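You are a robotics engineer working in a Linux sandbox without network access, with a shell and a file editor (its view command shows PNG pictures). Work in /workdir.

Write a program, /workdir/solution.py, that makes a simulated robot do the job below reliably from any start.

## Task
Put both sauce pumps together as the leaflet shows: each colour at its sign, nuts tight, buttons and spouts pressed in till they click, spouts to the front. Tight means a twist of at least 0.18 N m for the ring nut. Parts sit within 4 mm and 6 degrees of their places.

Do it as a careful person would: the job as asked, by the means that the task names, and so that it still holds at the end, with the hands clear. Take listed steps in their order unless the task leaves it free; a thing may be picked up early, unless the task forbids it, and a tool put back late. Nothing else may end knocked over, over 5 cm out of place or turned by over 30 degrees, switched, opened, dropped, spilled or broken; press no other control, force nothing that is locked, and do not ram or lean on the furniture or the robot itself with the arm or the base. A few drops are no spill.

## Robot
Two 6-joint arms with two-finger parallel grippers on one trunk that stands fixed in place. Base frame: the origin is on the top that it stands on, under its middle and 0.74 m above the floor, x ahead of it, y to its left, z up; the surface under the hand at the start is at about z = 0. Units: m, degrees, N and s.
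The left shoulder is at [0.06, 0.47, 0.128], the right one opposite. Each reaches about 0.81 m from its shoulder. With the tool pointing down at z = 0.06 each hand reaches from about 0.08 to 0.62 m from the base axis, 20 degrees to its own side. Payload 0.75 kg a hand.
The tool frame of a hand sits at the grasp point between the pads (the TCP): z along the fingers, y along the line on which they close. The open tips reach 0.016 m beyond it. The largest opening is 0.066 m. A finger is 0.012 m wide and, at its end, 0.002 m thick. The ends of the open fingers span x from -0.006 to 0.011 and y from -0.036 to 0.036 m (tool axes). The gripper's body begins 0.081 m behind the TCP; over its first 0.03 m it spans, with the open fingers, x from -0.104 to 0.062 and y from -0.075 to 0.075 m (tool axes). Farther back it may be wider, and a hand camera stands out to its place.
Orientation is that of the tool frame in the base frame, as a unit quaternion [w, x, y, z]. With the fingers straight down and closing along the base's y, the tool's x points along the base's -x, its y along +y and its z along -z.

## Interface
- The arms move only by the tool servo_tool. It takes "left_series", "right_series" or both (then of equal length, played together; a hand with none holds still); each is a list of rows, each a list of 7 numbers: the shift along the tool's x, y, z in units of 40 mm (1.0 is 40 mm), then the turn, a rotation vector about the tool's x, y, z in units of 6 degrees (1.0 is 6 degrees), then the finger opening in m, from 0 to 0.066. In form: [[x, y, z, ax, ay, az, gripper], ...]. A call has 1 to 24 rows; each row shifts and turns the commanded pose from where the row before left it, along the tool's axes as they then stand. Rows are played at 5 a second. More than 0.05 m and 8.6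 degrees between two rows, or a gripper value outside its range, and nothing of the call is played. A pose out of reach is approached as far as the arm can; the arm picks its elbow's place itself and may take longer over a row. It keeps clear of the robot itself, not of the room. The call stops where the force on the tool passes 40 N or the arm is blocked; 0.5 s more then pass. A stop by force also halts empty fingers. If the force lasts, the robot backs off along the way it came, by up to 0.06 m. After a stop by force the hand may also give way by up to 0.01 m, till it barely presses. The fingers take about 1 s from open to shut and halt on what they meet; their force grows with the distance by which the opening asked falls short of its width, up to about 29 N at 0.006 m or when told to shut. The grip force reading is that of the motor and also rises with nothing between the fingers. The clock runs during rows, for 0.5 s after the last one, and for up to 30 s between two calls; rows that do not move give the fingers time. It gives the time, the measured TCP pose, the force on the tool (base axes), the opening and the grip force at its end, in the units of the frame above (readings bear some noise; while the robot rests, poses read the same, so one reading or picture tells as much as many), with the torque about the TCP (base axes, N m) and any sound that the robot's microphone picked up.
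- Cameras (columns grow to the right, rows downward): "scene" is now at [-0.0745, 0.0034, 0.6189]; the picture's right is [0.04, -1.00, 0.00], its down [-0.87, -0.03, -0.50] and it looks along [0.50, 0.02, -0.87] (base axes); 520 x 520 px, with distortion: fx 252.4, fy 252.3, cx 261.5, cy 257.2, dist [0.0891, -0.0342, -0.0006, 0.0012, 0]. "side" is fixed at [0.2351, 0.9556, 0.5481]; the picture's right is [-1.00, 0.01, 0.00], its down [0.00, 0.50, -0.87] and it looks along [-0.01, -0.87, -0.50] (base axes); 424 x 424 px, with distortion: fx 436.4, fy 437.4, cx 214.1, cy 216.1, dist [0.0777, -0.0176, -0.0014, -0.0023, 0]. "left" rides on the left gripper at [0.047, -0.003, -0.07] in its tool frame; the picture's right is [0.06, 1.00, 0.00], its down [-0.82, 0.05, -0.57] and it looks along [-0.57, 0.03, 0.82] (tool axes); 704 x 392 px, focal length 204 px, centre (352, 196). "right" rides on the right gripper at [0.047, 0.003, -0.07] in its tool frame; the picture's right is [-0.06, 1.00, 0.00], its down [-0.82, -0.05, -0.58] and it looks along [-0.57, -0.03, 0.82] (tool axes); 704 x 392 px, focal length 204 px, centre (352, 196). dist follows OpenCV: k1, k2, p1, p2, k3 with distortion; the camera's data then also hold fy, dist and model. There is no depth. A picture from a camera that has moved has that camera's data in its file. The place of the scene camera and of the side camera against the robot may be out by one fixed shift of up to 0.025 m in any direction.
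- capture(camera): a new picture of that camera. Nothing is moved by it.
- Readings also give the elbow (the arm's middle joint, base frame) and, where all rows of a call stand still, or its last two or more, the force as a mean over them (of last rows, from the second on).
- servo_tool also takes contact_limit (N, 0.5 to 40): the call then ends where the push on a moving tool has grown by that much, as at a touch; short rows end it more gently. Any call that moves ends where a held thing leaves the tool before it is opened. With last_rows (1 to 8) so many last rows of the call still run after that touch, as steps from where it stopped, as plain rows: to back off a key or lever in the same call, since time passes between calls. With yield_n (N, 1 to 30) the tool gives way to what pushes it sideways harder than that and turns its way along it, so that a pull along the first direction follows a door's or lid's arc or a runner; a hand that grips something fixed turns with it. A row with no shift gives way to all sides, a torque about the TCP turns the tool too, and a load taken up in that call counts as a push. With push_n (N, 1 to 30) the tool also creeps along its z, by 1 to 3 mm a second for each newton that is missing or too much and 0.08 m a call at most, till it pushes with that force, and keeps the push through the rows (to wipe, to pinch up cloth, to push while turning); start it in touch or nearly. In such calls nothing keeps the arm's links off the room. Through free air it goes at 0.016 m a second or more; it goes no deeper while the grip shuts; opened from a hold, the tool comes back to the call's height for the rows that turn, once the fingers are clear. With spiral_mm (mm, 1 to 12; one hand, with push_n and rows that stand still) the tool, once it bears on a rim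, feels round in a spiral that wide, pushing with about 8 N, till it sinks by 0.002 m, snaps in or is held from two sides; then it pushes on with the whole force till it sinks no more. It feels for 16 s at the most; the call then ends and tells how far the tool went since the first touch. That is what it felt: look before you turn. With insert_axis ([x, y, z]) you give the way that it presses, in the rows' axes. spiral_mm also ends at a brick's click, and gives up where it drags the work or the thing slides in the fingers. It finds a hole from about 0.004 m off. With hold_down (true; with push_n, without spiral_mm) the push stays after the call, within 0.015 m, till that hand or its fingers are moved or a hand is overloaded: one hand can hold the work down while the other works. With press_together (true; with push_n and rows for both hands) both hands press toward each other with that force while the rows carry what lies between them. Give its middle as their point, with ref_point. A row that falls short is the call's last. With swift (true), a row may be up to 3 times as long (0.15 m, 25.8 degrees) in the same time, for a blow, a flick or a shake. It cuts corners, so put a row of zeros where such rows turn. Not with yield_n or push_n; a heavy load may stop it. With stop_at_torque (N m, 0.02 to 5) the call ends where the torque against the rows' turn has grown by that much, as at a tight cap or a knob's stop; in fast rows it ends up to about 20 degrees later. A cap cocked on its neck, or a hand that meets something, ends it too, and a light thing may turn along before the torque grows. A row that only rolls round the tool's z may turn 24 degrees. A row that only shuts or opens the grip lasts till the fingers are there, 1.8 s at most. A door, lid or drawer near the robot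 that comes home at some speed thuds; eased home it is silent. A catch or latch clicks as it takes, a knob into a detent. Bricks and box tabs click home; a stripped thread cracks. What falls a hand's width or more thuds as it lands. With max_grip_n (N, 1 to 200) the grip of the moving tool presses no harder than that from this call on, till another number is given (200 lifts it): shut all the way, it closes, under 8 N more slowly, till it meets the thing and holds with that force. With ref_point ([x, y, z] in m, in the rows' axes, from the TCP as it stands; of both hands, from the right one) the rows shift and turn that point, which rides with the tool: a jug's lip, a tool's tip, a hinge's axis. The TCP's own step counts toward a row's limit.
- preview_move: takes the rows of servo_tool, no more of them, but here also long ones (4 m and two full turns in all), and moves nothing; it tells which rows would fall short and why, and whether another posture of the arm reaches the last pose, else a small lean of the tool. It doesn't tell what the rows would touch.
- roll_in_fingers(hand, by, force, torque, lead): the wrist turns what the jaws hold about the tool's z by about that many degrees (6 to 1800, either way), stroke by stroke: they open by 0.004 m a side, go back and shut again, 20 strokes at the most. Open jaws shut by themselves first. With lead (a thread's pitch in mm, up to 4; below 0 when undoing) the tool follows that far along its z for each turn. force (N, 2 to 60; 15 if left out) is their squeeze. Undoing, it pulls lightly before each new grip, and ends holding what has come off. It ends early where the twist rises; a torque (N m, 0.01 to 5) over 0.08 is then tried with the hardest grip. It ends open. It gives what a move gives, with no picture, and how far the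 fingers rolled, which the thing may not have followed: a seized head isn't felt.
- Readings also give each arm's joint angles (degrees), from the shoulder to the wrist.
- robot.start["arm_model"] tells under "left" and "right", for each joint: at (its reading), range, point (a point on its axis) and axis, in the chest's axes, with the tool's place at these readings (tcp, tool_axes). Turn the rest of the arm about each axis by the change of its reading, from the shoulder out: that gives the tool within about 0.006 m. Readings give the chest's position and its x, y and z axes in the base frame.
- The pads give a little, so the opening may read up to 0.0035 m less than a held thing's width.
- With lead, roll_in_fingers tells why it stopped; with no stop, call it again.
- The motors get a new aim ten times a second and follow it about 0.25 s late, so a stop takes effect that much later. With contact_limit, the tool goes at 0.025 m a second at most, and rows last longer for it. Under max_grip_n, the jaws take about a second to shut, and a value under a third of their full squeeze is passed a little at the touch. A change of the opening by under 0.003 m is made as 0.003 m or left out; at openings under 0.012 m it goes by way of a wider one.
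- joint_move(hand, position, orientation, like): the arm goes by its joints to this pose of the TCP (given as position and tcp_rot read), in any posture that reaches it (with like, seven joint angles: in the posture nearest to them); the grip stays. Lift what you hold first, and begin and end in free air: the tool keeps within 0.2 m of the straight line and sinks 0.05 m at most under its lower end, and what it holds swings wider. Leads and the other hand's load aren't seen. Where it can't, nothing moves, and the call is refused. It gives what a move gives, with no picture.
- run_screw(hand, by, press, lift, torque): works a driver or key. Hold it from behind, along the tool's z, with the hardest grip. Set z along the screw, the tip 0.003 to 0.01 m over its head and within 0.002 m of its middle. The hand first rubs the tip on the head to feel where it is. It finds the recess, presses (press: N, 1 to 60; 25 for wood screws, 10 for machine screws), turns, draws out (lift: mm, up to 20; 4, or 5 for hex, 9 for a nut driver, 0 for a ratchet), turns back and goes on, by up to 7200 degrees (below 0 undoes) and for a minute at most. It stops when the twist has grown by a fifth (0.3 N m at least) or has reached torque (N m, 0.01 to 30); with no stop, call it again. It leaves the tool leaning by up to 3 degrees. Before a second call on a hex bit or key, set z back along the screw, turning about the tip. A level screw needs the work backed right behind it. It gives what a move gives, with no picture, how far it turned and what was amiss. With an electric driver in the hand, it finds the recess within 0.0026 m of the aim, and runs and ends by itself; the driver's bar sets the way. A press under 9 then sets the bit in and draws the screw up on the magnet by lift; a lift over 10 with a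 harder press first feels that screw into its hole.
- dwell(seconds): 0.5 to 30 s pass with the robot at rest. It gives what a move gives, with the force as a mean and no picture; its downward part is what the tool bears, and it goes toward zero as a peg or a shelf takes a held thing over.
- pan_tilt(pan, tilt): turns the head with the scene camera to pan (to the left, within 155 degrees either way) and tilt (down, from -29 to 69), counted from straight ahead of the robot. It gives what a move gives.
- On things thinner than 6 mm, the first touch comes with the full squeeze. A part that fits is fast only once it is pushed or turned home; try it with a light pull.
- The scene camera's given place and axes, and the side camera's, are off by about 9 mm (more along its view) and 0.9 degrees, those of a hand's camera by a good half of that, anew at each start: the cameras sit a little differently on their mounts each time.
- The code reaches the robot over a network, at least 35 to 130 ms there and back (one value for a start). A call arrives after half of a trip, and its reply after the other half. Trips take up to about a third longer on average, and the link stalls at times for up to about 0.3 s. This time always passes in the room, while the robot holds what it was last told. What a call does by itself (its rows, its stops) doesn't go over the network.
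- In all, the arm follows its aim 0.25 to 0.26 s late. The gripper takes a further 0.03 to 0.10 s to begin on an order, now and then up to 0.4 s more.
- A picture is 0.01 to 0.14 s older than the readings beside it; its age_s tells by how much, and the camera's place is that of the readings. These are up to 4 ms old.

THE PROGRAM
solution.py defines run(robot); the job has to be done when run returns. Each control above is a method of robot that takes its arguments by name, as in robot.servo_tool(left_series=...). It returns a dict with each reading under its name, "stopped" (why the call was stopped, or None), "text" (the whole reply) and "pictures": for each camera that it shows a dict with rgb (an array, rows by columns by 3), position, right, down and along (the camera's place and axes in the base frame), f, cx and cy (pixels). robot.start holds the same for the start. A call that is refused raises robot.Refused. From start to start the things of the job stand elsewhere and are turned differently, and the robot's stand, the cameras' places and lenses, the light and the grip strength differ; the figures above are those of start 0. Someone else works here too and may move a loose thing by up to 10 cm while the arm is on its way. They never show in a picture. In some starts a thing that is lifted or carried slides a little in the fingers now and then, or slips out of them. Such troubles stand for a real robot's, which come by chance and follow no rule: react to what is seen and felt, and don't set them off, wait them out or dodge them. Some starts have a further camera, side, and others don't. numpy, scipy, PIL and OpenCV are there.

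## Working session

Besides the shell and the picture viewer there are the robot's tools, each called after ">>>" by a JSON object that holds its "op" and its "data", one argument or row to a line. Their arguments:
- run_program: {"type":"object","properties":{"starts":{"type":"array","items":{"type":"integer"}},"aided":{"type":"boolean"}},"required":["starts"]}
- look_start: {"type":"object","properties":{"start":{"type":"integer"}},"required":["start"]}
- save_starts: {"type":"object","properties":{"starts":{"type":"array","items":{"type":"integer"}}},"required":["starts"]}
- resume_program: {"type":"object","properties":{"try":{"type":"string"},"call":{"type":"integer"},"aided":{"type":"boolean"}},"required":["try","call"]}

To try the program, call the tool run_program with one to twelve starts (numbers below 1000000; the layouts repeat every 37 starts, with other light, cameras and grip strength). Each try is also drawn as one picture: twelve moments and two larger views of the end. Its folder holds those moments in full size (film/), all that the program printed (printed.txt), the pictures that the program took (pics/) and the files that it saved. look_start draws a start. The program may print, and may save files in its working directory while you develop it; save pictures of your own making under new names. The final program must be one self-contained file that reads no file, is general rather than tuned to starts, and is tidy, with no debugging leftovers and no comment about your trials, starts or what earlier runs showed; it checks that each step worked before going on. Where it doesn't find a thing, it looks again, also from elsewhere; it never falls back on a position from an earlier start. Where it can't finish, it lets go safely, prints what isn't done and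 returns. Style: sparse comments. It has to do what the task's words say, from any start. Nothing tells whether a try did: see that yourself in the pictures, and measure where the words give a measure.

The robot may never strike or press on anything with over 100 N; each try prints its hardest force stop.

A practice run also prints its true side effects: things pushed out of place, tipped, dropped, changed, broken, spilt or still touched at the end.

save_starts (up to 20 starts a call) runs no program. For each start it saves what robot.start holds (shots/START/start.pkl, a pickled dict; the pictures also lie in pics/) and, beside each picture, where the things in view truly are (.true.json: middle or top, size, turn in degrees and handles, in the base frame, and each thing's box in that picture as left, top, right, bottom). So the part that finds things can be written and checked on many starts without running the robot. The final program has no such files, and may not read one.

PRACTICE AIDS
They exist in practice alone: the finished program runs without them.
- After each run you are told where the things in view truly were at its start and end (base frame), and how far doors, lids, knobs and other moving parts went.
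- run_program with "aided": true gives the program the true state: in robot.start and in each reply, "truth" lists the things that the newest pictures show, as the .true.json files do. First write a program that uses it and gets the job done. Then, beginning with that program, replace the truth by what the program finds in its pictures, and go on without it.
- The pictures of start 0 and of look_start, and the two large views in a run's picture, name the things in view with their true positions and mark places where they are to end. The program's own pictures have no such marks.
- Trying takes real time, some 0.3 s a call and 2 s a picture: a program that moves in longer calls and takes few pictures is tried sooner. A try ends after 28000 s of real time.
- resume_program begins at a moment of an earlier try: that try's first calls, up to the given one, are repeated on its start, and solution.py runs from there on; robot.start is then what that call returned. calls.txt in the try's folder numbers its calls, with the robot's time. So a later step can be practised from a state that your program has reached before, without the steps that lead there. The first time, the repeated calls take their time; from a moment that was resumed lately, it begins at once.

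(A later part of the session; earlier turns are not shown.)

View /workdir/w/ends.png

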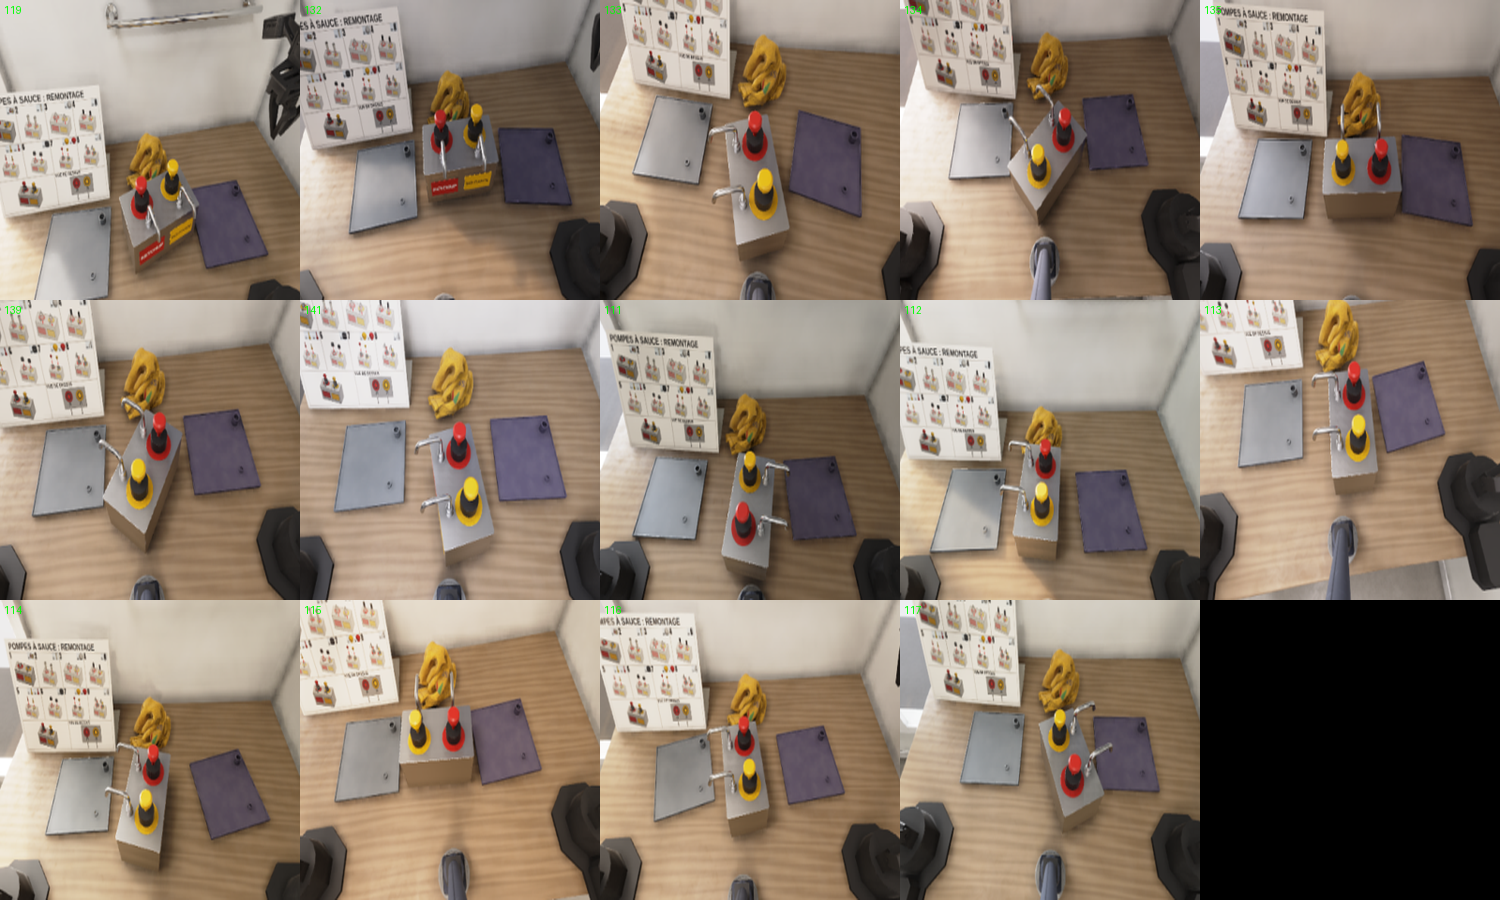

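```bash
cd /workdir; sed -n 1,290p solution.py
```

```text
"""Puts two sauce pumps together with a two-armed robot."""
import contextlib
import copy
import functools
import itertools

import cv2
import numpy as np
from scipy import ndimage, sparse
from scipy.spatial.transform import Rotation

SIDE = {'left': 1, 'right': -1}
UP = np.array([0.0, 0.0, 1.0])
OPEN = 0.066
rad, deg, norm = np.radians, np.degrees, np.linalg.norm


class Trouble(Exception):
    """A step did not work; it may be tried again."""


class NoWay(Trouble):
    """A move was not begun, as there is no safe way for it."""


MISHAPS = (Trouble, ValueError, LookupError, cv2.error)


# ---------------------------------------------------------------- geometry

def unit(v):
    v = np.asarray(v, float)
    return v / np.maximum(norm(v, axis=-1, keepdims=True), 1e-12)


def dot(a, b):
    return (a * b).sum(-1)


def about(axis, angle):
    """Rotation about a coordinate axis, for one angle or many."""
    c, s = np.cos(angle), np.sin(angle)
    i, j = (axis + 1) % 3, (axis + 2) % 3
    R = np.zeros(np.shape(angle) + (3, 3))
    R[..., axis, axis], R[..., i, i], R[..., j, j], R[..., j, i], R[..., i, j] = 1, c, c, s, -s
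    return R


rx, ry, rz = (functools.partial(about, axis) for axis in range(3))


def turn(v):
    return Rotation.from_rotvec(v).as_matrix()


def turn_of(R):
    return Rotation.from_matrix(R).as_rotvec()


def swing(a, b):
    """The shortest rotation that takes direction a to direction b."""
    n = np.cross(a, b)
    return turn(unit(n) * np.arctan2(norm(n), np.dot(a, b)))


def between(a, b):
    return deg(np.arctan2(norm(np.cross(a, b)), np.dot(a, b)))


def hand_down(yaw, pitch=0.0, lean=0.0):
    """Tool axes: fingers down, pitched toward the heading yaw, leaned sideways (degrees)."""
    return rz(rad(yaw)) @ ry(-rad(pitch)) @ np.diag([-1.0, 1.0, -1.0]) @ rx(rad(lean))


# ---------------------------------------------------------------- kinematics

UPPER_ARM = np.array([0.0595, 0.0, 0.3])
FOREARM, HAND = 0.3, 0.1998
JOINT_LOW = rad([-110, -33, 26, -150, 12, -168])
JOINT_HIGH = rad([125, 63, 158, 150, 120, 168])
SLACK = rad(3)


def shoulder(side):
    return np.array([0.06, 0.47 * side, 0.128])


def forward(side, q):
    """TCP, tool axes, elbow and wrist."""
    q = np.moveaxis(q, -1, 0)
    R = rz(-side * q[0]) @ ry(q[1])
    elbow = shoulder(side) + R @ UPPER_ARM
    R = R @ ry(q[2])
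    wrist = elbow + FOREARM * R[..., 2]
    R = R @ rz(-side * q[3]) @ ry(q[4]) @ rz(-side * q[5])
    return wrist + HAND * R[..., 2], R, elbow, wrist


def inverse(side, p, R, slack=0.0):
    """Joint angles with the elbow up; NaN where the pose is out of reach."""
    x, y, z = np.moveaxis(p - HAND * R[..., 2] - shoulder(side), -1, 0)
    a, b, d = norm(UPPER_ARM), FOREARM, np.sqrt(x * x + y * y + z * z)
    bend, heading = np.arctan2(UPPER_ARM[0], UPPER_ARM[2]), np.arctan2(y, x)
    q1 = np.arccos(z / d) - np.arccos(np.clip((a * a + d * d - b * b) / (2 * a * d), -1, 1)) - bend
    q2 = np.pi - np.arccos(np.clip((a * a + b * b - d * d) / (2 * a * b), -1, 1)) + bend
    M = np.swapaxes(rz(heading) @ ry(q1 + q2), -1, -2) @ R
    q = np.stack([-side * heading, q1, q2, -side * np.arctan2(M[..., 1, 2], M[..., 0, 2]),
                  np.arccos(np.clip(M[..., 2, 2], -1, 1)), -side * np.arctan2(M[..., 2, 1], -M[..., 2, 0])], -1)
    within = ((q > JOINT_LOW - slack) & (q < JOINT_HIGH + slack)).all(-1) & (np.hypot(x, y) > 0.12)
    return np.where(within[..., None], q, np.nan)


# ---------------------------------------------------------------- pictures and calibration

CAMERA = np.array([0.047, 0.0, -0.07])
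CAMERA_AXES = {1: turn(rad([-28.1, -26.45, 83.65])), -1: turn(rad([-26.9, -28.55, 90.2]))}
# Corners of a finger's two sections: x, distance outward from the pad, z.
FINGER = [np.array([[-2, 0, 16.5], [10, 0, 16.5], [-2, 2, 16.5], [10, 2, 16.5],
                    [-19, 7, -38], [22, 7, -38], [-19, 24, -38], [22, 24, -38]]) / 1000,
          np.array([[-19, 7, -38], [22, 7, -38], [-19, 24, -38], [22, 24, -38], [30, 9, -47], [30, 31, -47],
                    [32, 60, -58], [-25, 60, -58], [-25, 8, -58], [36, 8, -58]]) / 1000]


def packed(image):
    """Fixed-point form of an image, which pick reads back."""
    return np.int16(np.clip(256 * image, -32000, 32000))


def pick(image, uv):
    """The image's values at pixel positions of any shape."""
    flat = uv.reshape(-1, 2).astype(np.float32)
    grid = np.resize(flat, (-(-len(flat) // 512), 512, 2)) if len(flat) else np.zeros((1, 1, 2), np.float32)
    values = cv2.remap(image, grid, None, cv2.INTER_LINEAR).reshape(-1, *image.shape[2:])[:len(flat)]
    return values.reshape(uv.shape[:-1] + image.shape[2:]) / np.float32(256 if image.dtype == np.int16 else 1)


def blur(image, sigma):
    return cv2.GaussianBlur(image, (0, 0), sigma)


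class View:
    """A hand camera's picture with the place from which it was taken."""

    def __init__(self, picture, side, q, opening, errors):
        self.rgb = np.ascontiguousarray(picture['rgb'], np.uint8)
        self.side, self.q, self.opening = side, q, opening
        self.f = float(picture['f'])
        self.centre = np.array([picture['cx'] - 0.5, picture['cy'] - 0.5])
        self.place(errors)

    def placed(self, errors):
        """True camera and tool poses, given the errors of the joints' zeros, the camera's mount and the arm's foot."""
        p, R = forward(self.side, self.q + errors[:6])[:2]
        p, mount = p + errors[12:], CAMERA - [0, 0.003 * self.side, 0] + errors[6:9]
        return p + R @ mount, R @ CAMERA_AXES[self.side] @ turn(errors[9:12]), (p, R)

    def place(self, errors):
        self.C, self.R, self.hand = self.placed(errors)
        self.free = self.free_mask(2)

    def project(self, points):
        P = (points - self.C) @ self.R
        return self.f * P[..., :2] / np.maximum(P[..., 2:], 0.004) + self.centre

    def shows(self, points, blockers):
        shown = (pick(self.free, self.project(points)) > 0) & ((points - self.C) @ self.R[:, 2] > 0.02)
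        for thing in blockers:
            shown[shown] = ~thing.hides(points[shown], self.C)
        return shown

    def free_mask(self, margin):
        """1 where the picture shows the room and not the hand's own fingers."""
        mask = np.ones(self.rgb.shape[:2], np.uint8)
        for sign, corners in itertools.product((-1, 1), FINGER):
            corners = (corners + [0, self.opening / 2, 0]) * [1, sign, 1]
            uv = self.project(self.hand[0] + corners @ self.hand[1].T)
            cv2.fillConvexPoly(mask, cv2.convexHull(np.round(uv).astype(np.int32)), 0)
        mask[[0, -1]] = mask[:, [0, -1]] = 0
        return cv2.erode(mask, np.ones((2 * margin + 1,) * 2, np.uint8))

    def maps(self):
        """Edges (their direction as a doubled angle, their strength against the grain), brightness, texture, ripple,
        and how well each pixel suits each finish, from 0 to 255."""
        tone = blur(np.sqrt(self.rgb.astype(np.float32) + 4), 0.6)
        gx, gy = (cv2.Scharr(tone, -1, *d, scale=1 / 32) for d in ((1, 0), (0, 1)))
        xx, yy, xy = (gx * gx).sum(2), (gy * gy).sum(2), (gx * gy).sum(2)
        grain = np.float32(0.015 + 4 * np.median(xx + yy))
        edges, power = np.dstack([xx - yy, 2 * xy]) / grain, (xx + yy)[..., None] / grain
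        white, texture = blur(tone.min(2), 0.6), np.log1p(blur(power, 0.8))
        rgb = blur(self.rgb.astype(np.float32), 0.8) + 4
        fingers = rgb[self.free == 0][::7]
        r, g, b = np.moveaxis(rgb / np.median(fingers / fingers[:, 1:2], 0).astype(np.float32), 2, 0)
        light, chrome = (r + g + b) / 3, ramp(blur(texture, 1.2), 0.5, 2.4)
        glint = cv2.dilate(white, np.ones((3, 3))) - cv2.medianBlur(np.uint8(15 * white), 21) / np.float32(15)
        finishes = {'red': ramp(r / np.maximum(g, b), 1.45, 1.9),
                    'yellow': ramp(g / b, 1.6, 2.0) * ramp(g / r, 0.55, 0.68),
                    'wood': ramp(r / b, 1.12, 1.25) * ramp(b / g, 0.5, 0.6) * ramp(g / b, 1.0, 1.08),
                    'black': ramp(cv2.medianBlur(np.uint8(np.minimum(light, 255)), 25) / light, 1.3, 2.5),
                    'chrome': chrome, 'shine': chrome * ramp(blur(glint, 1.2), 0.5, 3)}
        ripple = white - blur(white, 2.5)
        return {'edges': packed(edges / np.sqrt(power + 1e-6)), 'lines': packed(blur(edges / (power + 1), 0.8)),
                'white': packed(white), 'texture': packed(texture), 'ripple': packed(ripple / np.sqrt(blur(ripple ** 2, 3) + 0.1)),
                **{finish: np.uint8(255 * share) for finish, share in finishes.items()}}

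    def read(self, name, points):
        return pick(self.maps[name], self.project(points))


def ramp(x, low, high):
    return np.clip((x - low) / (high - low), 0, 1)


def match_features(views):
    """Pixel pairs that show the same spot: view numbers a, b and the pixels in each."""
    sift = cv2.SIFT_create(1500, contrastThreshold=0.012)
    found = []
    for v in views:
        keys, d = sift.detectAndCompute(cv2.cvtColor(v.rgb, cv2.COLOR_RGB2GRAY), v.free_mask(14))
        d = np.zeros((0, 128), np.float32) if d is None else d
        found.append((np.array([k.pt for k in keys]).reshape(-1, 2) - 0.25,
                      np.sqrt(d / (d.sum(1, keepdims=True) + 1e-6))))
    pairs = []
    for a, b in itertools.combinations(range(len(views)), 2):
        (ua, da), (ub, db) = found[a], found[b]
        if min(len(ua), len(ub)) < 10:
            continue
        alike = da @ db.T
        own, best = np.arange(len(ua)), alike.argmax(1)
        first, mutual = alike[own, best], alike.argmax(0)[best] == own
        alike[own, best] = 0
        keep = mutual & (1 - first < 0.75 ** 2 * (1 - alike.max(1)))
        if keep.sum() >= 6:
            pairs.append(np.c_[np.tile([a, b], (keep.sum(), 1)), ua[keep], ub[best[keep]]])
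    if not pairs:
        raise Trouble('the pictures have nothing in common')
    pairs = np.vstack(pairs)
    return pairs[:, 0].astype(int), pairs[:, 1].astype(int), pairs[:, 2:4], pairs[:, 4:]


ERROR_SPREAD = np.r_[rad([1, 0.6, 0.6, 3, 3, 3]), 0.006, 0.003, 0.007, rad([0.4] * 3), 0.003, 0.003, 0.002]
READING_NOISE = np.r_[[0.0002] * 3, rad([0.035] * 3)]


def calibrate(views, pairs):
    """Fits both arms' errors so that the rays of matched pixels meet.

    Places the views and returns the errors by side and the points that were seen."""
    ia, ib, ua, ub = pairs
    n, m, f = len(views), len(ERROR_SPREAD), views[0].f
    la, lb = (unit(np.c_[(u - views[0].centre) / f, np.ones(len(u))]) for u in (ua, ub))
    errors, noise = np.zeros((2, m)), np.zeros((n, 6))
    prior = 1 / np.r_[np.tile(ERROR_SPREAD, 2), np.tile(READING_NOISE, n)] ** 2
    columns = np.c_[ia[:, None] * 6 + np.arange(6), ib[:, None] * 6 + np.arange(6)]
    crowd = np.bincount(ia * n + ib)[ia * n + ib]
    chain = np.c_[np.zeros((6 * n, 2 * m)), np.eye(6 * n)]
    for rounds, scale in enumerate(np.r_[np.geomspace(25, 0.6, 16), [0.5] * 8]):
        for i, v in enumerate(views):
            k = int(v.side < 0)
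            C, R, _ = v.placed(errors[k])
            for j in range(m if rounds % 6 == 0 else 0):
                C1, R1, _ = v.placed(errors[k] + 1e-5 * np.eye(m)[j])
                chain[6 * i:6 * i + 6, m * k + j] = np.r_[C1 - C, turn_of(R1 @ R.T)] / 1e-5
            v.C, v.R = C + noise[i, :3], turn(noise[i, 3:]) @ R
        Cs, Rs = np.array([v.C for v in views]), np.array([v.R for v in views])
        a, b = np.einsum('nij,nj->ni', Rs[ia], la), np.einsum('nij,nj->ni', Rs[ib], lb)
        t, ab = Cs[ib] - Cs[ia], np.cross(a, b)
        bt, ta = np.cross(b, t), np.cross(t, a)
        spread = np.sqrt(dot(bt, bt) * la[:, 2] ** 2 + dot(ta, ta) * lb[:, 2] ** 2) / f + 1e-9
        miss, sine2 = dot(t, ab) / spread, dot(ab, ab) + 1e-9
        far_a, far_b = -dot(bt, ab) / sine2, dot(ta, ab) / sine2
        valid = (far_a > 0.06) & (far_b > 0.06) & (norm(t, axis=1) > 0.03)
        weight = valid / (1 + (miss / scale) ** 2) ** 2 / scale ** 2 / (1 + crowd / 100)
        by_t = ab - t * (dot(t, ab) / np.maximum(dot(t, t), 1e-9))[:, None]
        J = np.c_[-by_t, np.cross(a, bt), by_t, np.cross(b, ta)] / spread[:, None]
        J = sparse.csr_matrix((J.ravel(), columns.ravel(), np.arange(len(J) + 1) * 12), (len(J), 6 * n))
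        H = chain.T @ (J.T @ sparse.diags(weight) @ J).toarray() @ chain + np.diag(prior)
        x = np.r_[errors.ravel(), noise.ravel()]
        x = x - np.linalg.solve(H, chain.T @ (J.T @ (weight * miss)) + prior * x)
        errors, noise = x[:2 * m].reshape(2, m), x[2 * m:].reshape(n, 6)
    for v in views:
        v.place(errors[int(v.side < 0)])
    good = valid & (np.abs(miss) < 0.7) & (sine2 > 0.03)
    points = (Cs[ia] + a * far_a[:, None] + Cs[ib] + b * far_b[:, None])[good] / 2
    return {1: errors[0], -1: errors[1]}, points


# ---------------------------------------------------------------- shapes (given in mm)

def circle(n):
```

```bash
cd /workdir; cat src/g_arm.py; sed -n 283,378p src/i_job.py
```

```text
# ---------------------------------------------------------------- arms

def finger_spheres():
    """x, distance outward from the pad, z and radius, in mm."""
    spheres = [(x, 18, -66, 16) for x in (-13, 3, 19)]
    for z in (15, 11, 7, 2, -4, -11, -19, -28, -39, -51):
        t = (16 - z) / 54
        r, low, high = 1.5 + 8.5 * t, -2.5 - 19 * t, 10 + 16 * t
        spheres += [(x, 1 + 14.5 * t, z, r) for x in np.linspace(low + r, high - r, 3)]
    return np.array(spheres) / 1000


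FINGER_SPHERES = finger_spheres()
FINGER_EDGES = np.vstack([spaced([-4, 0, 17], [-23, 0, -38], 4), spaced([11, 0, 17], [27, 0, -38], 4)]) / 1000
BODY_SPHERES = np.array([*((x, y, -88, 19) for x in (-11, 11) for y in np.linspace(-66, 66, 7)), (50, 0, -84, 17),
                         (32, 0, -100, 18), (-88, -12, -122, 30), (-88, 12, -122, 30), (-52, 0, -122, 28),
                         (0, 0, -125, 42), (0, 0, -160, 42), (0, 0, -200, 50)]) / 1000
PAD = np.array([0.0035, 0.0, 0.010])
FRICTION_LAG = rad([0.15, 0.6, 0.45, 0.2, 0.25, 0.2])
RELUCTANCE = np.array([0.2, 1.0, 1.0, 0.05, 0.05, 0.1])
REST = rad([15, -25, 90, 0, 110, 0])


def eased(rows):
    """Shares of a way for about so many rows, with shorter ones at both ends."""
    steps = np.r_[0.5, np.ones(int(np.ceil(max(rows - 1.3, 0)))), 0.5, 0.3] if rows > 1 else np.ones(1)
    return np.cumsum(steps) / steps.sum()


def clearances(middles, radii, blocks):
    """The gap between each set of spheres and each block, up to 0.05 m."""
    gaps = np.full((len(middles), len(blocks)), 0.05)
    groups = np.array_split(np.arange(len(radii)), max(len(radii) // 24, 1))
    centres = np.stack([middles[:, g].mean(1) for g in groups], 1)
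    reach = np.stack([(norm(middles[:, g] - centres[:, i, None], axis=2) + radii[g]).max(1) for i, g in enumerate(groups)], 1)
    for k, block in enumerate(blocks):
        near = block.distance(centres) - reach < 0.03
        for i in np.flatnonzero(near.any(0)):
            rows, g = np.flatnonzero(near[:, i]), groups[i]
            gaps[rows, k] = np.minimum(gaps[rows, k], (block.distance(middles[rows[:, None], g]) - radii[g]).min(1))
    return gaps


class Arm:
    """One arm, moved in true coordinates; the joints' sag and friction are allowed for."""

    def __init__(self, rig, name):
        self.rig, self.name, self.side = rig, name, SIDE[name]
        self.errors = np.zeros(15)
        self.opening, self.held, self.grasped = OPEN, None, None
        self.aim, self.rows, self.view = None, 0, None

    def reading(self, key):
        return np.array(self.rig.reply[f'{self.name}_{key}'], float)

    def told_pose(self):
        return self.reading('position'), Rotation.from_quat(np.roll(self.reading('tcp_rot'), -1)).as_matrix()

    def told_joints(self):
        """The joint readings, sharpened by the finer reading of the TCP."""
        q = rad(self.reading('joint angles')[[0, 1, 3, 4, 5, 6]])
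        (p, R), (p0, R0) = self.told_pose(), forward(self.side, q)[:2]
        J = self.jacobian(q, np.zeros(3))
        A = np.vstack([J[:3] * 8, J[3:], np.eye(6)])
        return q + np.linalg.lstsq(A, np.r_[(p - p0) * 8, turn_of(R @ R0.T), np.zeros(6)], rcond=None)[0]

    def jacobian(self, q, point):
        p, R = forward(self.side, q + 1e-6 * np.eye(7, 6))[:2]
        p = p + R @ point
        return np.c_[p[:6] - p[6], turn_of(R[:6] @ R[6].T)].T / 1e-6

    @property
    def q(self):
        return self.told_joints() + self.errors[:6]

    def pose_at(self, q):
        p, R = forward(self.side, q)[:2]
        return p + self.errors[12:], R

    @property
    def pose(self):
        return self.pose_at(self.q)

    def at(self, point):
        p, R = self.pose
        return p + R @ point

    @property
    def width(self):
        return float(self.reading('grip_width'))

    def solve(self, p, R, slack=0.0):
        return inverse(self.side, p - self.errors[12:], R, slack)

    def spheres(self, q, opening, load=None):
        """Middles and radii of spheres that cover the arm, and the points of a load, at many joint positions."""
        p, R, elbow, wrist = forward(self.side, q)
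        fingers = FINGER_SPHERES + [0, opening / 2, 0, 0]
        hand = np.vstack([fingers, fingers * [1, -1, 1, 1], BODY_SPHERES])
        if load is not None:
            hand = np.vstack([np.c_[load, np.full(len(load), 0.001)], hand])
        along = np.linspace(0.2, 1, 5)[:, None]
        middles = np.hstack([p[:, None] + hand[:, :3] @ np.swapaxes(R, 1, 2), wrist[:, None] + along * (elbow - wrist)[:, None]])
        return middles + self.errors[12:], np.r_[hand[:, 3], 0.045, 0.045, 0.045, 0.045, 0.055]

    def blocks(self, q):
        p, R, elbow, wrist = forward(self.side, q)
        return [Block(p + R @ [-0.02, 0, -0.11], [0.09, 0.085, 0.13], R),
                Block((elbow + wrist) / 2, [0.045, 0.19], swing(UP, unit(wrist - elbow)))]

    def command(self, q, way):
        """What the motors have to be told to bring the joints to q, moving the given ways."""
        upper, fore, hand = np.sin([q[1] + 0.196, q[1] + q[2], q[1] + q[2] + q[4]])
        sag = rad([0, 1.05 * upper + 0.76 * fore + 0.3 * hand - 0.15, 0.42 * fore + 0.3 * hand, 0, 0, 0])
        return q - self.errors[:6] - sag + way * (FRICTION_LAG + [0, 0.45, 0.3, 0, 0, 0] * np.abs(sag))

    def anchor(self):
        """Makes the commanded pose known again, as is needed after a stop or after many rows. For free air only."""
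        q = self.command(self.q, 0)
        p, R = forward(self.side, q)[:2]
        try:
            self.rig.call('joint_move', hand=self.name, position=p.tolist(), like=np.insert(deg(q), 2, 0).tolist(),
                          orientation=np.roll(Rotation.from_matrix(R).as_quat(), 1).tolist())
            self.aim, self.rows = (p, R), 0
        except Trouble as e:
            self.aim = self.aim or self.told_pose();dbg('STOP anchor refused', e)

    def servo(self, rows, **options):
        return self.rig.call('servo_tool', **{self.name + '_series': rows}, **options)['stopped']

    def play(self, commands, **options):
        rows = []
        for q in commands:
            (p0, R0), (p1, R1) = self.aim, forward(self.side, q)[:2]
            w = turn_of(R0.T @ R1)
            n = int(max(norm(p1 - p0) / 0.048, norm(w) / rad(8.4))) + 1
            for k in range(n):
                shift = (R0 @ turn(w * k / n)).T @ (p1 - p0) / n
                rows.append([*(shift / 0.04).tolist(), *(deg(w) / n / 6).tolist(), float(self.opening)])
            self.aim = p1, R1
        self.rows += len(rows)
        for i in range(0, len(rows), 24):
            stopped = self.servo(rows[i:i + 24], **options)
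            if stopped:
                self.aim, self.rows = self.told_pose(), np.inf
                return stopped
        return None

    def follow(self, path, way=0, **options):
        """Moves through joint positions, one a row, and comes to rest with the joints unloaded."""
        commands = []
        for q, step in zip(path, np.diff(np.vstack([self.q, path]), axis=0)):
            way = np.where(np.abs(step) > rad(0.03), np.sign(step), way)
            commands.append(self.command(q, way))
        return self.play(commands + [commands[-1]] * 2 + [self.command(path[-1], 0)], **options)

    def sweep(self, corners, speed=0.04):
        """A path through these joint positions, easing in and out."""
        corners = np.vstack([self.q, corners])
        fine = np.vstack([corners[0], *(np.linspace(a, b, 9)[1:] for a, b in zip(corners, corners[1:]))])
        p, R = forward(self.side, fine)[:2]
        turned = norm(turn_of(R[1:] @ np.swapaxes(R[:-1], 1, 2)), axis=1)
        rows = np.r_[0, np.cumsum(np.maximum(norm(np.diff(p, axis=0), axis=1), turned / 3.3) + 1e-9)] / speed
        return np.array([np.interp(eased(rows[-1]) * rows[-1], rows, joint) for joint in fine.T]).T

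    def line(self, p, R, speed=0.012):
        p0, R0 = self.pose
        w = turn_of(R @ R0.T)
        s = eased(max(norm(p - p0) / speed, norm(w) / (speed * 4)))[:, None]
        path = self.solve(p0 + (p - p0) * s, turn(w * s) @ R0, 2 * SLACK)
        if np.isnan(path).any() or np.abs(np.diff(np.vstack([self.q, path]), axis=0)).max() > 0.5:
            raise NoWay('out of reach')
        return path

    def glide(self, p, R, speed=0.012, **options):
        return self.follow(self.line(p, R, speed), **options)

    def raised(self, q, rise):
        """Joint positions with the hand raised by the shoulder alone, which keeps its aim better than a straight move."""
        reach = norm((forward(self.side, q)[0] - shoulder(self.side))[..., :2], axis=-1, keepdims=True)
        return q - np.eye(6)[1] * rise / reach

    def steered(self, q, point, goal):
        """Joint positions near q that put a point of the tool at goal, with the elbow and the turntable left as they are."""
        q, joints = q.copy(), [1, 3, 4]
        for _ in range(3):
            p, R = self.pose_at(q)
            q[joints] += np.linalg.solve(self.jacobian(q, point)[:3, joints], goal - p - R @ point)
        return q

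    def steer(self, point, goal, speed=0.003):
        """A short straight move of a point of the tool."""
        q, start = self.q, self.at(point)
        return self.follow([self.steered(q, point, start + share * (goal - start)) for share in eased(norm(goal - start) / speed)])

    def lift(self, rise):
        p, R = self.pose
        try:
            path = self.line(p + rise * UP, R)
        except NoWay:
            path = self.raised(self.q, rise * eased(rise / 0.012)[:, None])
        return self.follow(path)

    def hone(self, point, goal, R, within, rise=0.002):
        """Brings a point of the tool onto goal by small steps, mostly of the light joints."""
        for tries in range(11):
            q, (p, now) = self.q, self.pose
            miss, patience = goal - p - now @ point, 1 + 0.1 * tries
            if tries == 10 or norm(miss[:2]) < within * patience and abs(miss[2]) < rise * patience:
                return miss
            if self.rows > 20:
                self.anchor()
            far, high = norm(miss[:2]) > 0.004, abs(miss[2]) > rise * patience
            joints = np.array([1, far or high, far, 1, 1, 1])
            care = np.r_[1, 1, 1 if far or high else 0.02, [0.03 if far else 0.004] * 3]
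            A = np.vstack([self.jacobian(q, point) * care[:, None] * joints,
                           np.diag(RELUCTANCE) * (0.01 if far else [0.3, 0.01, 1, 0.3, 0.3, 0.3])])
            self.follow([q + np.linalg.lstsq(A, np.r_[np.r_[miss, turn_of(R @ now.T)] * care, np.zeros(6)], rcond=None)[0]])

    def roll(self, goal, pivot, sink=0.0, step=rad(8), **options):
        """Turns the last joint as far as in goal while the pads stay on an upright axis through pivot."""
        q, shares = self.q, np.linspace(0, 1, int(abs(goal - self.q)[5] / step) + 2)[1:]
        path = [self.steered(q + (goal - q) * s, PAD, pivot - sink * s * UP) for s in shares]
        return self.follow(path, np.eye(6)[1] * (sink > 0), **options)

    def grip(self, opening, force=200):
        self.opening = opening
        self.servo([[0.0] * 6 + [float(opening)]] * 2, max_grip_n=force)

    def look(self):
        picture = self.rig.call('capture', camera=self.name)['pictures'][self.name]
        self.view = View(picture, self.side, self.told_joints(), self.width, self.errors)
        return self.view

    def foreseen(self, q):
        """The last view as if it had been taken at other joint positions, to tell what would show from there."""
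        view = copy.copy(self.view)
        view.q = q - self.errors[:6]
        view.place(self.errors)
        return view

    def route(self, goal, blocks):
        """Corners of a clear way through joint space."""
        start, dice = self.q, self.rig.dice
        load, gape = self.held and self.held.at(self.held.shape.cloud), max(self.opening, self.width)
        ends = clearances(*self.spheres(np.array([start, goal]), gape, load), blocks).min(0)
        shares, best = np.linspace(0, 1, 9)[1:, None], None
        for spread in (0, 0.5, 1, 1, 2, 2):
            n = 24 if spread else 1
            corners = start + (goal - start) * np.sort(dice.choice([0, 0.1, 0.5, 0.9, 1], (n, 2, 1)), 1)
            corners += spread * rad(dice.normal([0, -10, -4, 0, 6, 0], [5, 6, 9, 8, 9, 4], (n, 1, 6)) * dice.uniform(0.3, 1.3, (n, 2, 1)))
            corners = np.clip(corners, JOINT_LOW, JOINT_HIGH) if spread else start + (goal - start) * np.array([[[1], [2]]]) / 3
            stops = np.hstack([np.tile(start, (n, 1, 1)), corners, np.tile(goal, (n, 1, 1))])
            steps = np.diff(stops, axis=1)
            path = (stops[:, :-1, None] + steps[:, :, None] * shares).reshape(-1, 6)
            gaps = clearances(*self.spheres(path, gape, load), blocks).reshape(n, -1, len(blocks))
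            lack = np.maximum(np.minimum(ends - 0.002, 0.025) - gaps, 0).max((1, 2))
            cost = norm(steps * [1, 1, 1, 0.3, 0.4, 0.2], axis=2).sum(1) + 100 * lack
            k = cost.argmin()
            if best is None or cost[k] < best[0]:
                best = cost[k], lack[k], stops[k, 1:], (gaps[k] - np.minimum(ends - 0.003, 0.004)).min()
            if best[1] < 0.003:
                break
        if best[3] < 0:
            raise NoWay('no clear way')
        return best[2]

    def travel(self, goal, blocks):
        path = self.sweep(self.route(goal, blocks), 0.03 if self.held else 0.04)
        if self.rows > 60:
            self.anchor()
        if self.follow(path):
            raise Trouble('the arm was stopped on its way')


class Rig:
    def __init__(self, robot):
        self.robot, self.reply = robot, robot.start
        self.arms = [Arm(self, name) for name in SIDE]
        self.clicks, self.dice = 0, np.random.default_rng(0)

    def call(self, tool, **arguments):
        try:
            reply = getattr(self.robot, tool)(**arguments)
        except self.robot.Refused as refusal:
            raise Trouble(f'{tool} was refused: {refusal}') from None
        self.clicks += any(sound in str(reply.get('heard')) for sound in ('snap', 'click'))
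        if 'clock' in reply:
            self.reply = reply
        return reply


# x, y, z of the TCP, then yaw, pitch and lean of the left hand; the right one mirrors them.
SURVEY = [(0.30, 0.20, 0.30, -10, 15, 0), (0.44, 0.15, 0.25, -65, 5, 12), (0.37, 0.12, 0.25, -50, 10, 12),
          (0.25, 0.07, 0.25, -25, 10, -12), (0.15, 0.16, 0.25, -85, -5, 0), (0.19, 0.24, 0.25, -150, -5, 0),
          (0.13, 0.19, 0.22, -10, 0, 4), (0.25, 0.16, 0.22, -70, 35, 15),
          (0.30, 0.25, 0.26, -115, 0, -10), (0.28, 0.30, 0.21, -50, -15, 0), (0.39, 0.27, 0.23, 15, -5, -18),
          (0.37, 0.33, 0.22, -25, 30, -15), (0.41, 0.41, 0.25, -20, 0, -5), (0.38, 0.41, 0.24, 50, 5, 0),
          (0.32, 0.38, 0.27, 85, -5, 10), (0.20, 0.29, 0.23, 35, 0, -10), (0.29, 0.43, 0.25, 15, -10, 0)]


def survey_joints(side, dice=None):
    places = np.array(SURVEY)
    if dice:
        places += dice.uniform(-1, 1, places.shape) * [0.03, 0.03, 0.01, 20, 8, 8] + [0, 0, 0.01, 0, 0, 0]
    return [inverse(side, np.array([x, side * y, z]), hand_down(side * yaw, pitch, side * lean)) for x, y, z, yaw, pitch, lean in places]


                    raise Trouble('the seat is out of reach')
                rise = np.clip(self.in_room(arm).p[2] - goal[2], 0.004, headroom(arm.held) - 0.012)
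                arm.follow(arm.sweep([arm.raised(q, rise), q], 0.008))
            miss = arm.hone(arm.held.at(mouth), goal + mouth, R, 0.0006, 0.0025)
            dbg('  hone', miss * 1000, 'lean %.1f' % between(self.in_room(arm).R[:, 2], UP))
            moved = self.inspect(arm)
            if not moved and norm((self.in_room(arm).at(mouth) - goal)[:2]) < 0.001 + 0.0003 * tries:
                return R
        raise Trouble('the part does not stay put in the fingers')

    def lower(self, arm, height):
        """Lowers the held part straight down. Returns how far over that height it has come to rest."""
        arm.steer(arm.held.p, np.r_[self.in_room(arm).p[:2], height])
        return self.in_room(arm).p[2] - height

    def sink(self, arm, seat, R):
        """Lowers a part that is lined up. Returns whether it has gone in."""
        gate, sort = seat.entry[2], arm.held.kind.sort
        short = self.lower(arm, gate - 0.008)
        if 0.003 < short < 0.0075:
            short = self.lower(arm, gate - 0.012) - 0.004
        if sort != 'spring':
            self.inspect(arm, touched=True)
        dbg('  sunk', (self.in_room(arm).p - seat.entry) * 1000, arm.reading('contact_force'))
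        if self.in_room(arm).p[2] > gate - 0.0035:
            return False
        if sort in CLICKING:
            return True
        if sort == 'nut':
            arm.hone(arm.held.p, np.r_[seat.release[:2], self.in_room(arm).p[2]], R, 0.0008, 0.004)
            self.lower(arm, seat.release[2])
        else:
            arm.glide(seat.release - R @ arm.held.p, R, 0.005)
        dbg('  down', (self.in_room(arm).p - seat.release) * 1000, arm.reading('contact_force'))
        return self.in_room(arm).p[2] < seat.release[2] + 0.005

    def press(self, arm, clicks):
        """Presses the held part down till it clicks; each joint bears its share, so that the push is upright."""
        q, start, most = arm.q, self.in_room(arm).p[2], CLICKING[arm.held.kind.sort]
        share = -arm.jacobian(q, arm.held.p)[2]
        for depth in np.arange(0.006, 0.065, 0.004):
            if self.rig.clicks > clicks and depth > 0.006 or depth > most + start - self.in_room(arm).p[2]:
                break
            stopped = arm.play([arm.command(q + depth * share / (share @ share), np.clip(8 * share, -1, 1))] * 2)
            dbg('  press %.0f' % (depth * 1000), self.in_room(arm).p * 1000, arm.reading('contact_force'), deg(arm.q - q))
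            if stopped or arm.reading('contact_force')[2] > 36:
                break
        arm.follow([arm.q])
        return self.rig.clicks > clicks

    def enter(self, arm, seat):
        """Leads the held part into its seat."""
        R, sort, clicks, presses = self.offer(arm, seat), arm.held.kind.sort, self.rig.clicks, 0
        for nudge in NUDGES[:None if sort in ('button', 'nut') else 6] @ rz(np.arctan2(R[1, 0], R[0, 0])).T:
            R = self.line_up(arm, seat, R, nudge)
            if sort == 'ball':
                return
            inside = self.sink(arm, seat, R)
            if sort in CLICKING and seat.colour and (inside or self.rig.clicks > clicks):
                inside, presses = self.press(arm, clicks), presses + 1
            if inside:
                return
            dbg('  BLOCKED')
            self.check_hold(arm)
            rise = seat.entry[2] + HOVER - self.in_room(arm).p[2]
            arm.lift(rise) if rise > 0.02 else self.lower(arm, seat.entry[2] + HOVER)
            self.inspect(arm, touched=True)
            if presses == 2 or self.in_room(arm).p[2] < seat.entry[2] - 0.004:
                break
        raise Trouble(f'the {arm.held.kind.name} does not go in')

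    def let_go(self, arm):
        self.check_hold(arm)
        thing = self.in_room(arm)
        arm.grip(open_for(thing, 0.012))
        arm.held = thing.pattern = None
        p, R = arm.pose
        if thing.kind.name == 'spout' and abs(R[:, 1] @ thing.R[:, 0]) > 0.5:
            # A finger is under the bend.
            arm.glide(p - 0.03 * R[:, 2], R)
        arm.lift(0.055)
        return thing

    def fit_part(self, arm, seat):
        self.enter(arm, seat)
        thing = self.let_go(arm)
        self.confirm(arm, thing.put(seat.home, swing(thing.R[:, 2], UP) @ thing.R), seat.colour)

    def confirm(self, arm, thing, colour):
        self.room.fitted.append(thing)
        self.pumps[colour][thing.kind.sort] = thing
        if not self.is_seated(arm, thing):
            self.room.fitted.remove(self.pumps[colour].pop(thing.kind.sort))
            raise Trouble(f'the {thing.kind.name} does not show in its seat')

    def set_down(self, arm, seat):
```

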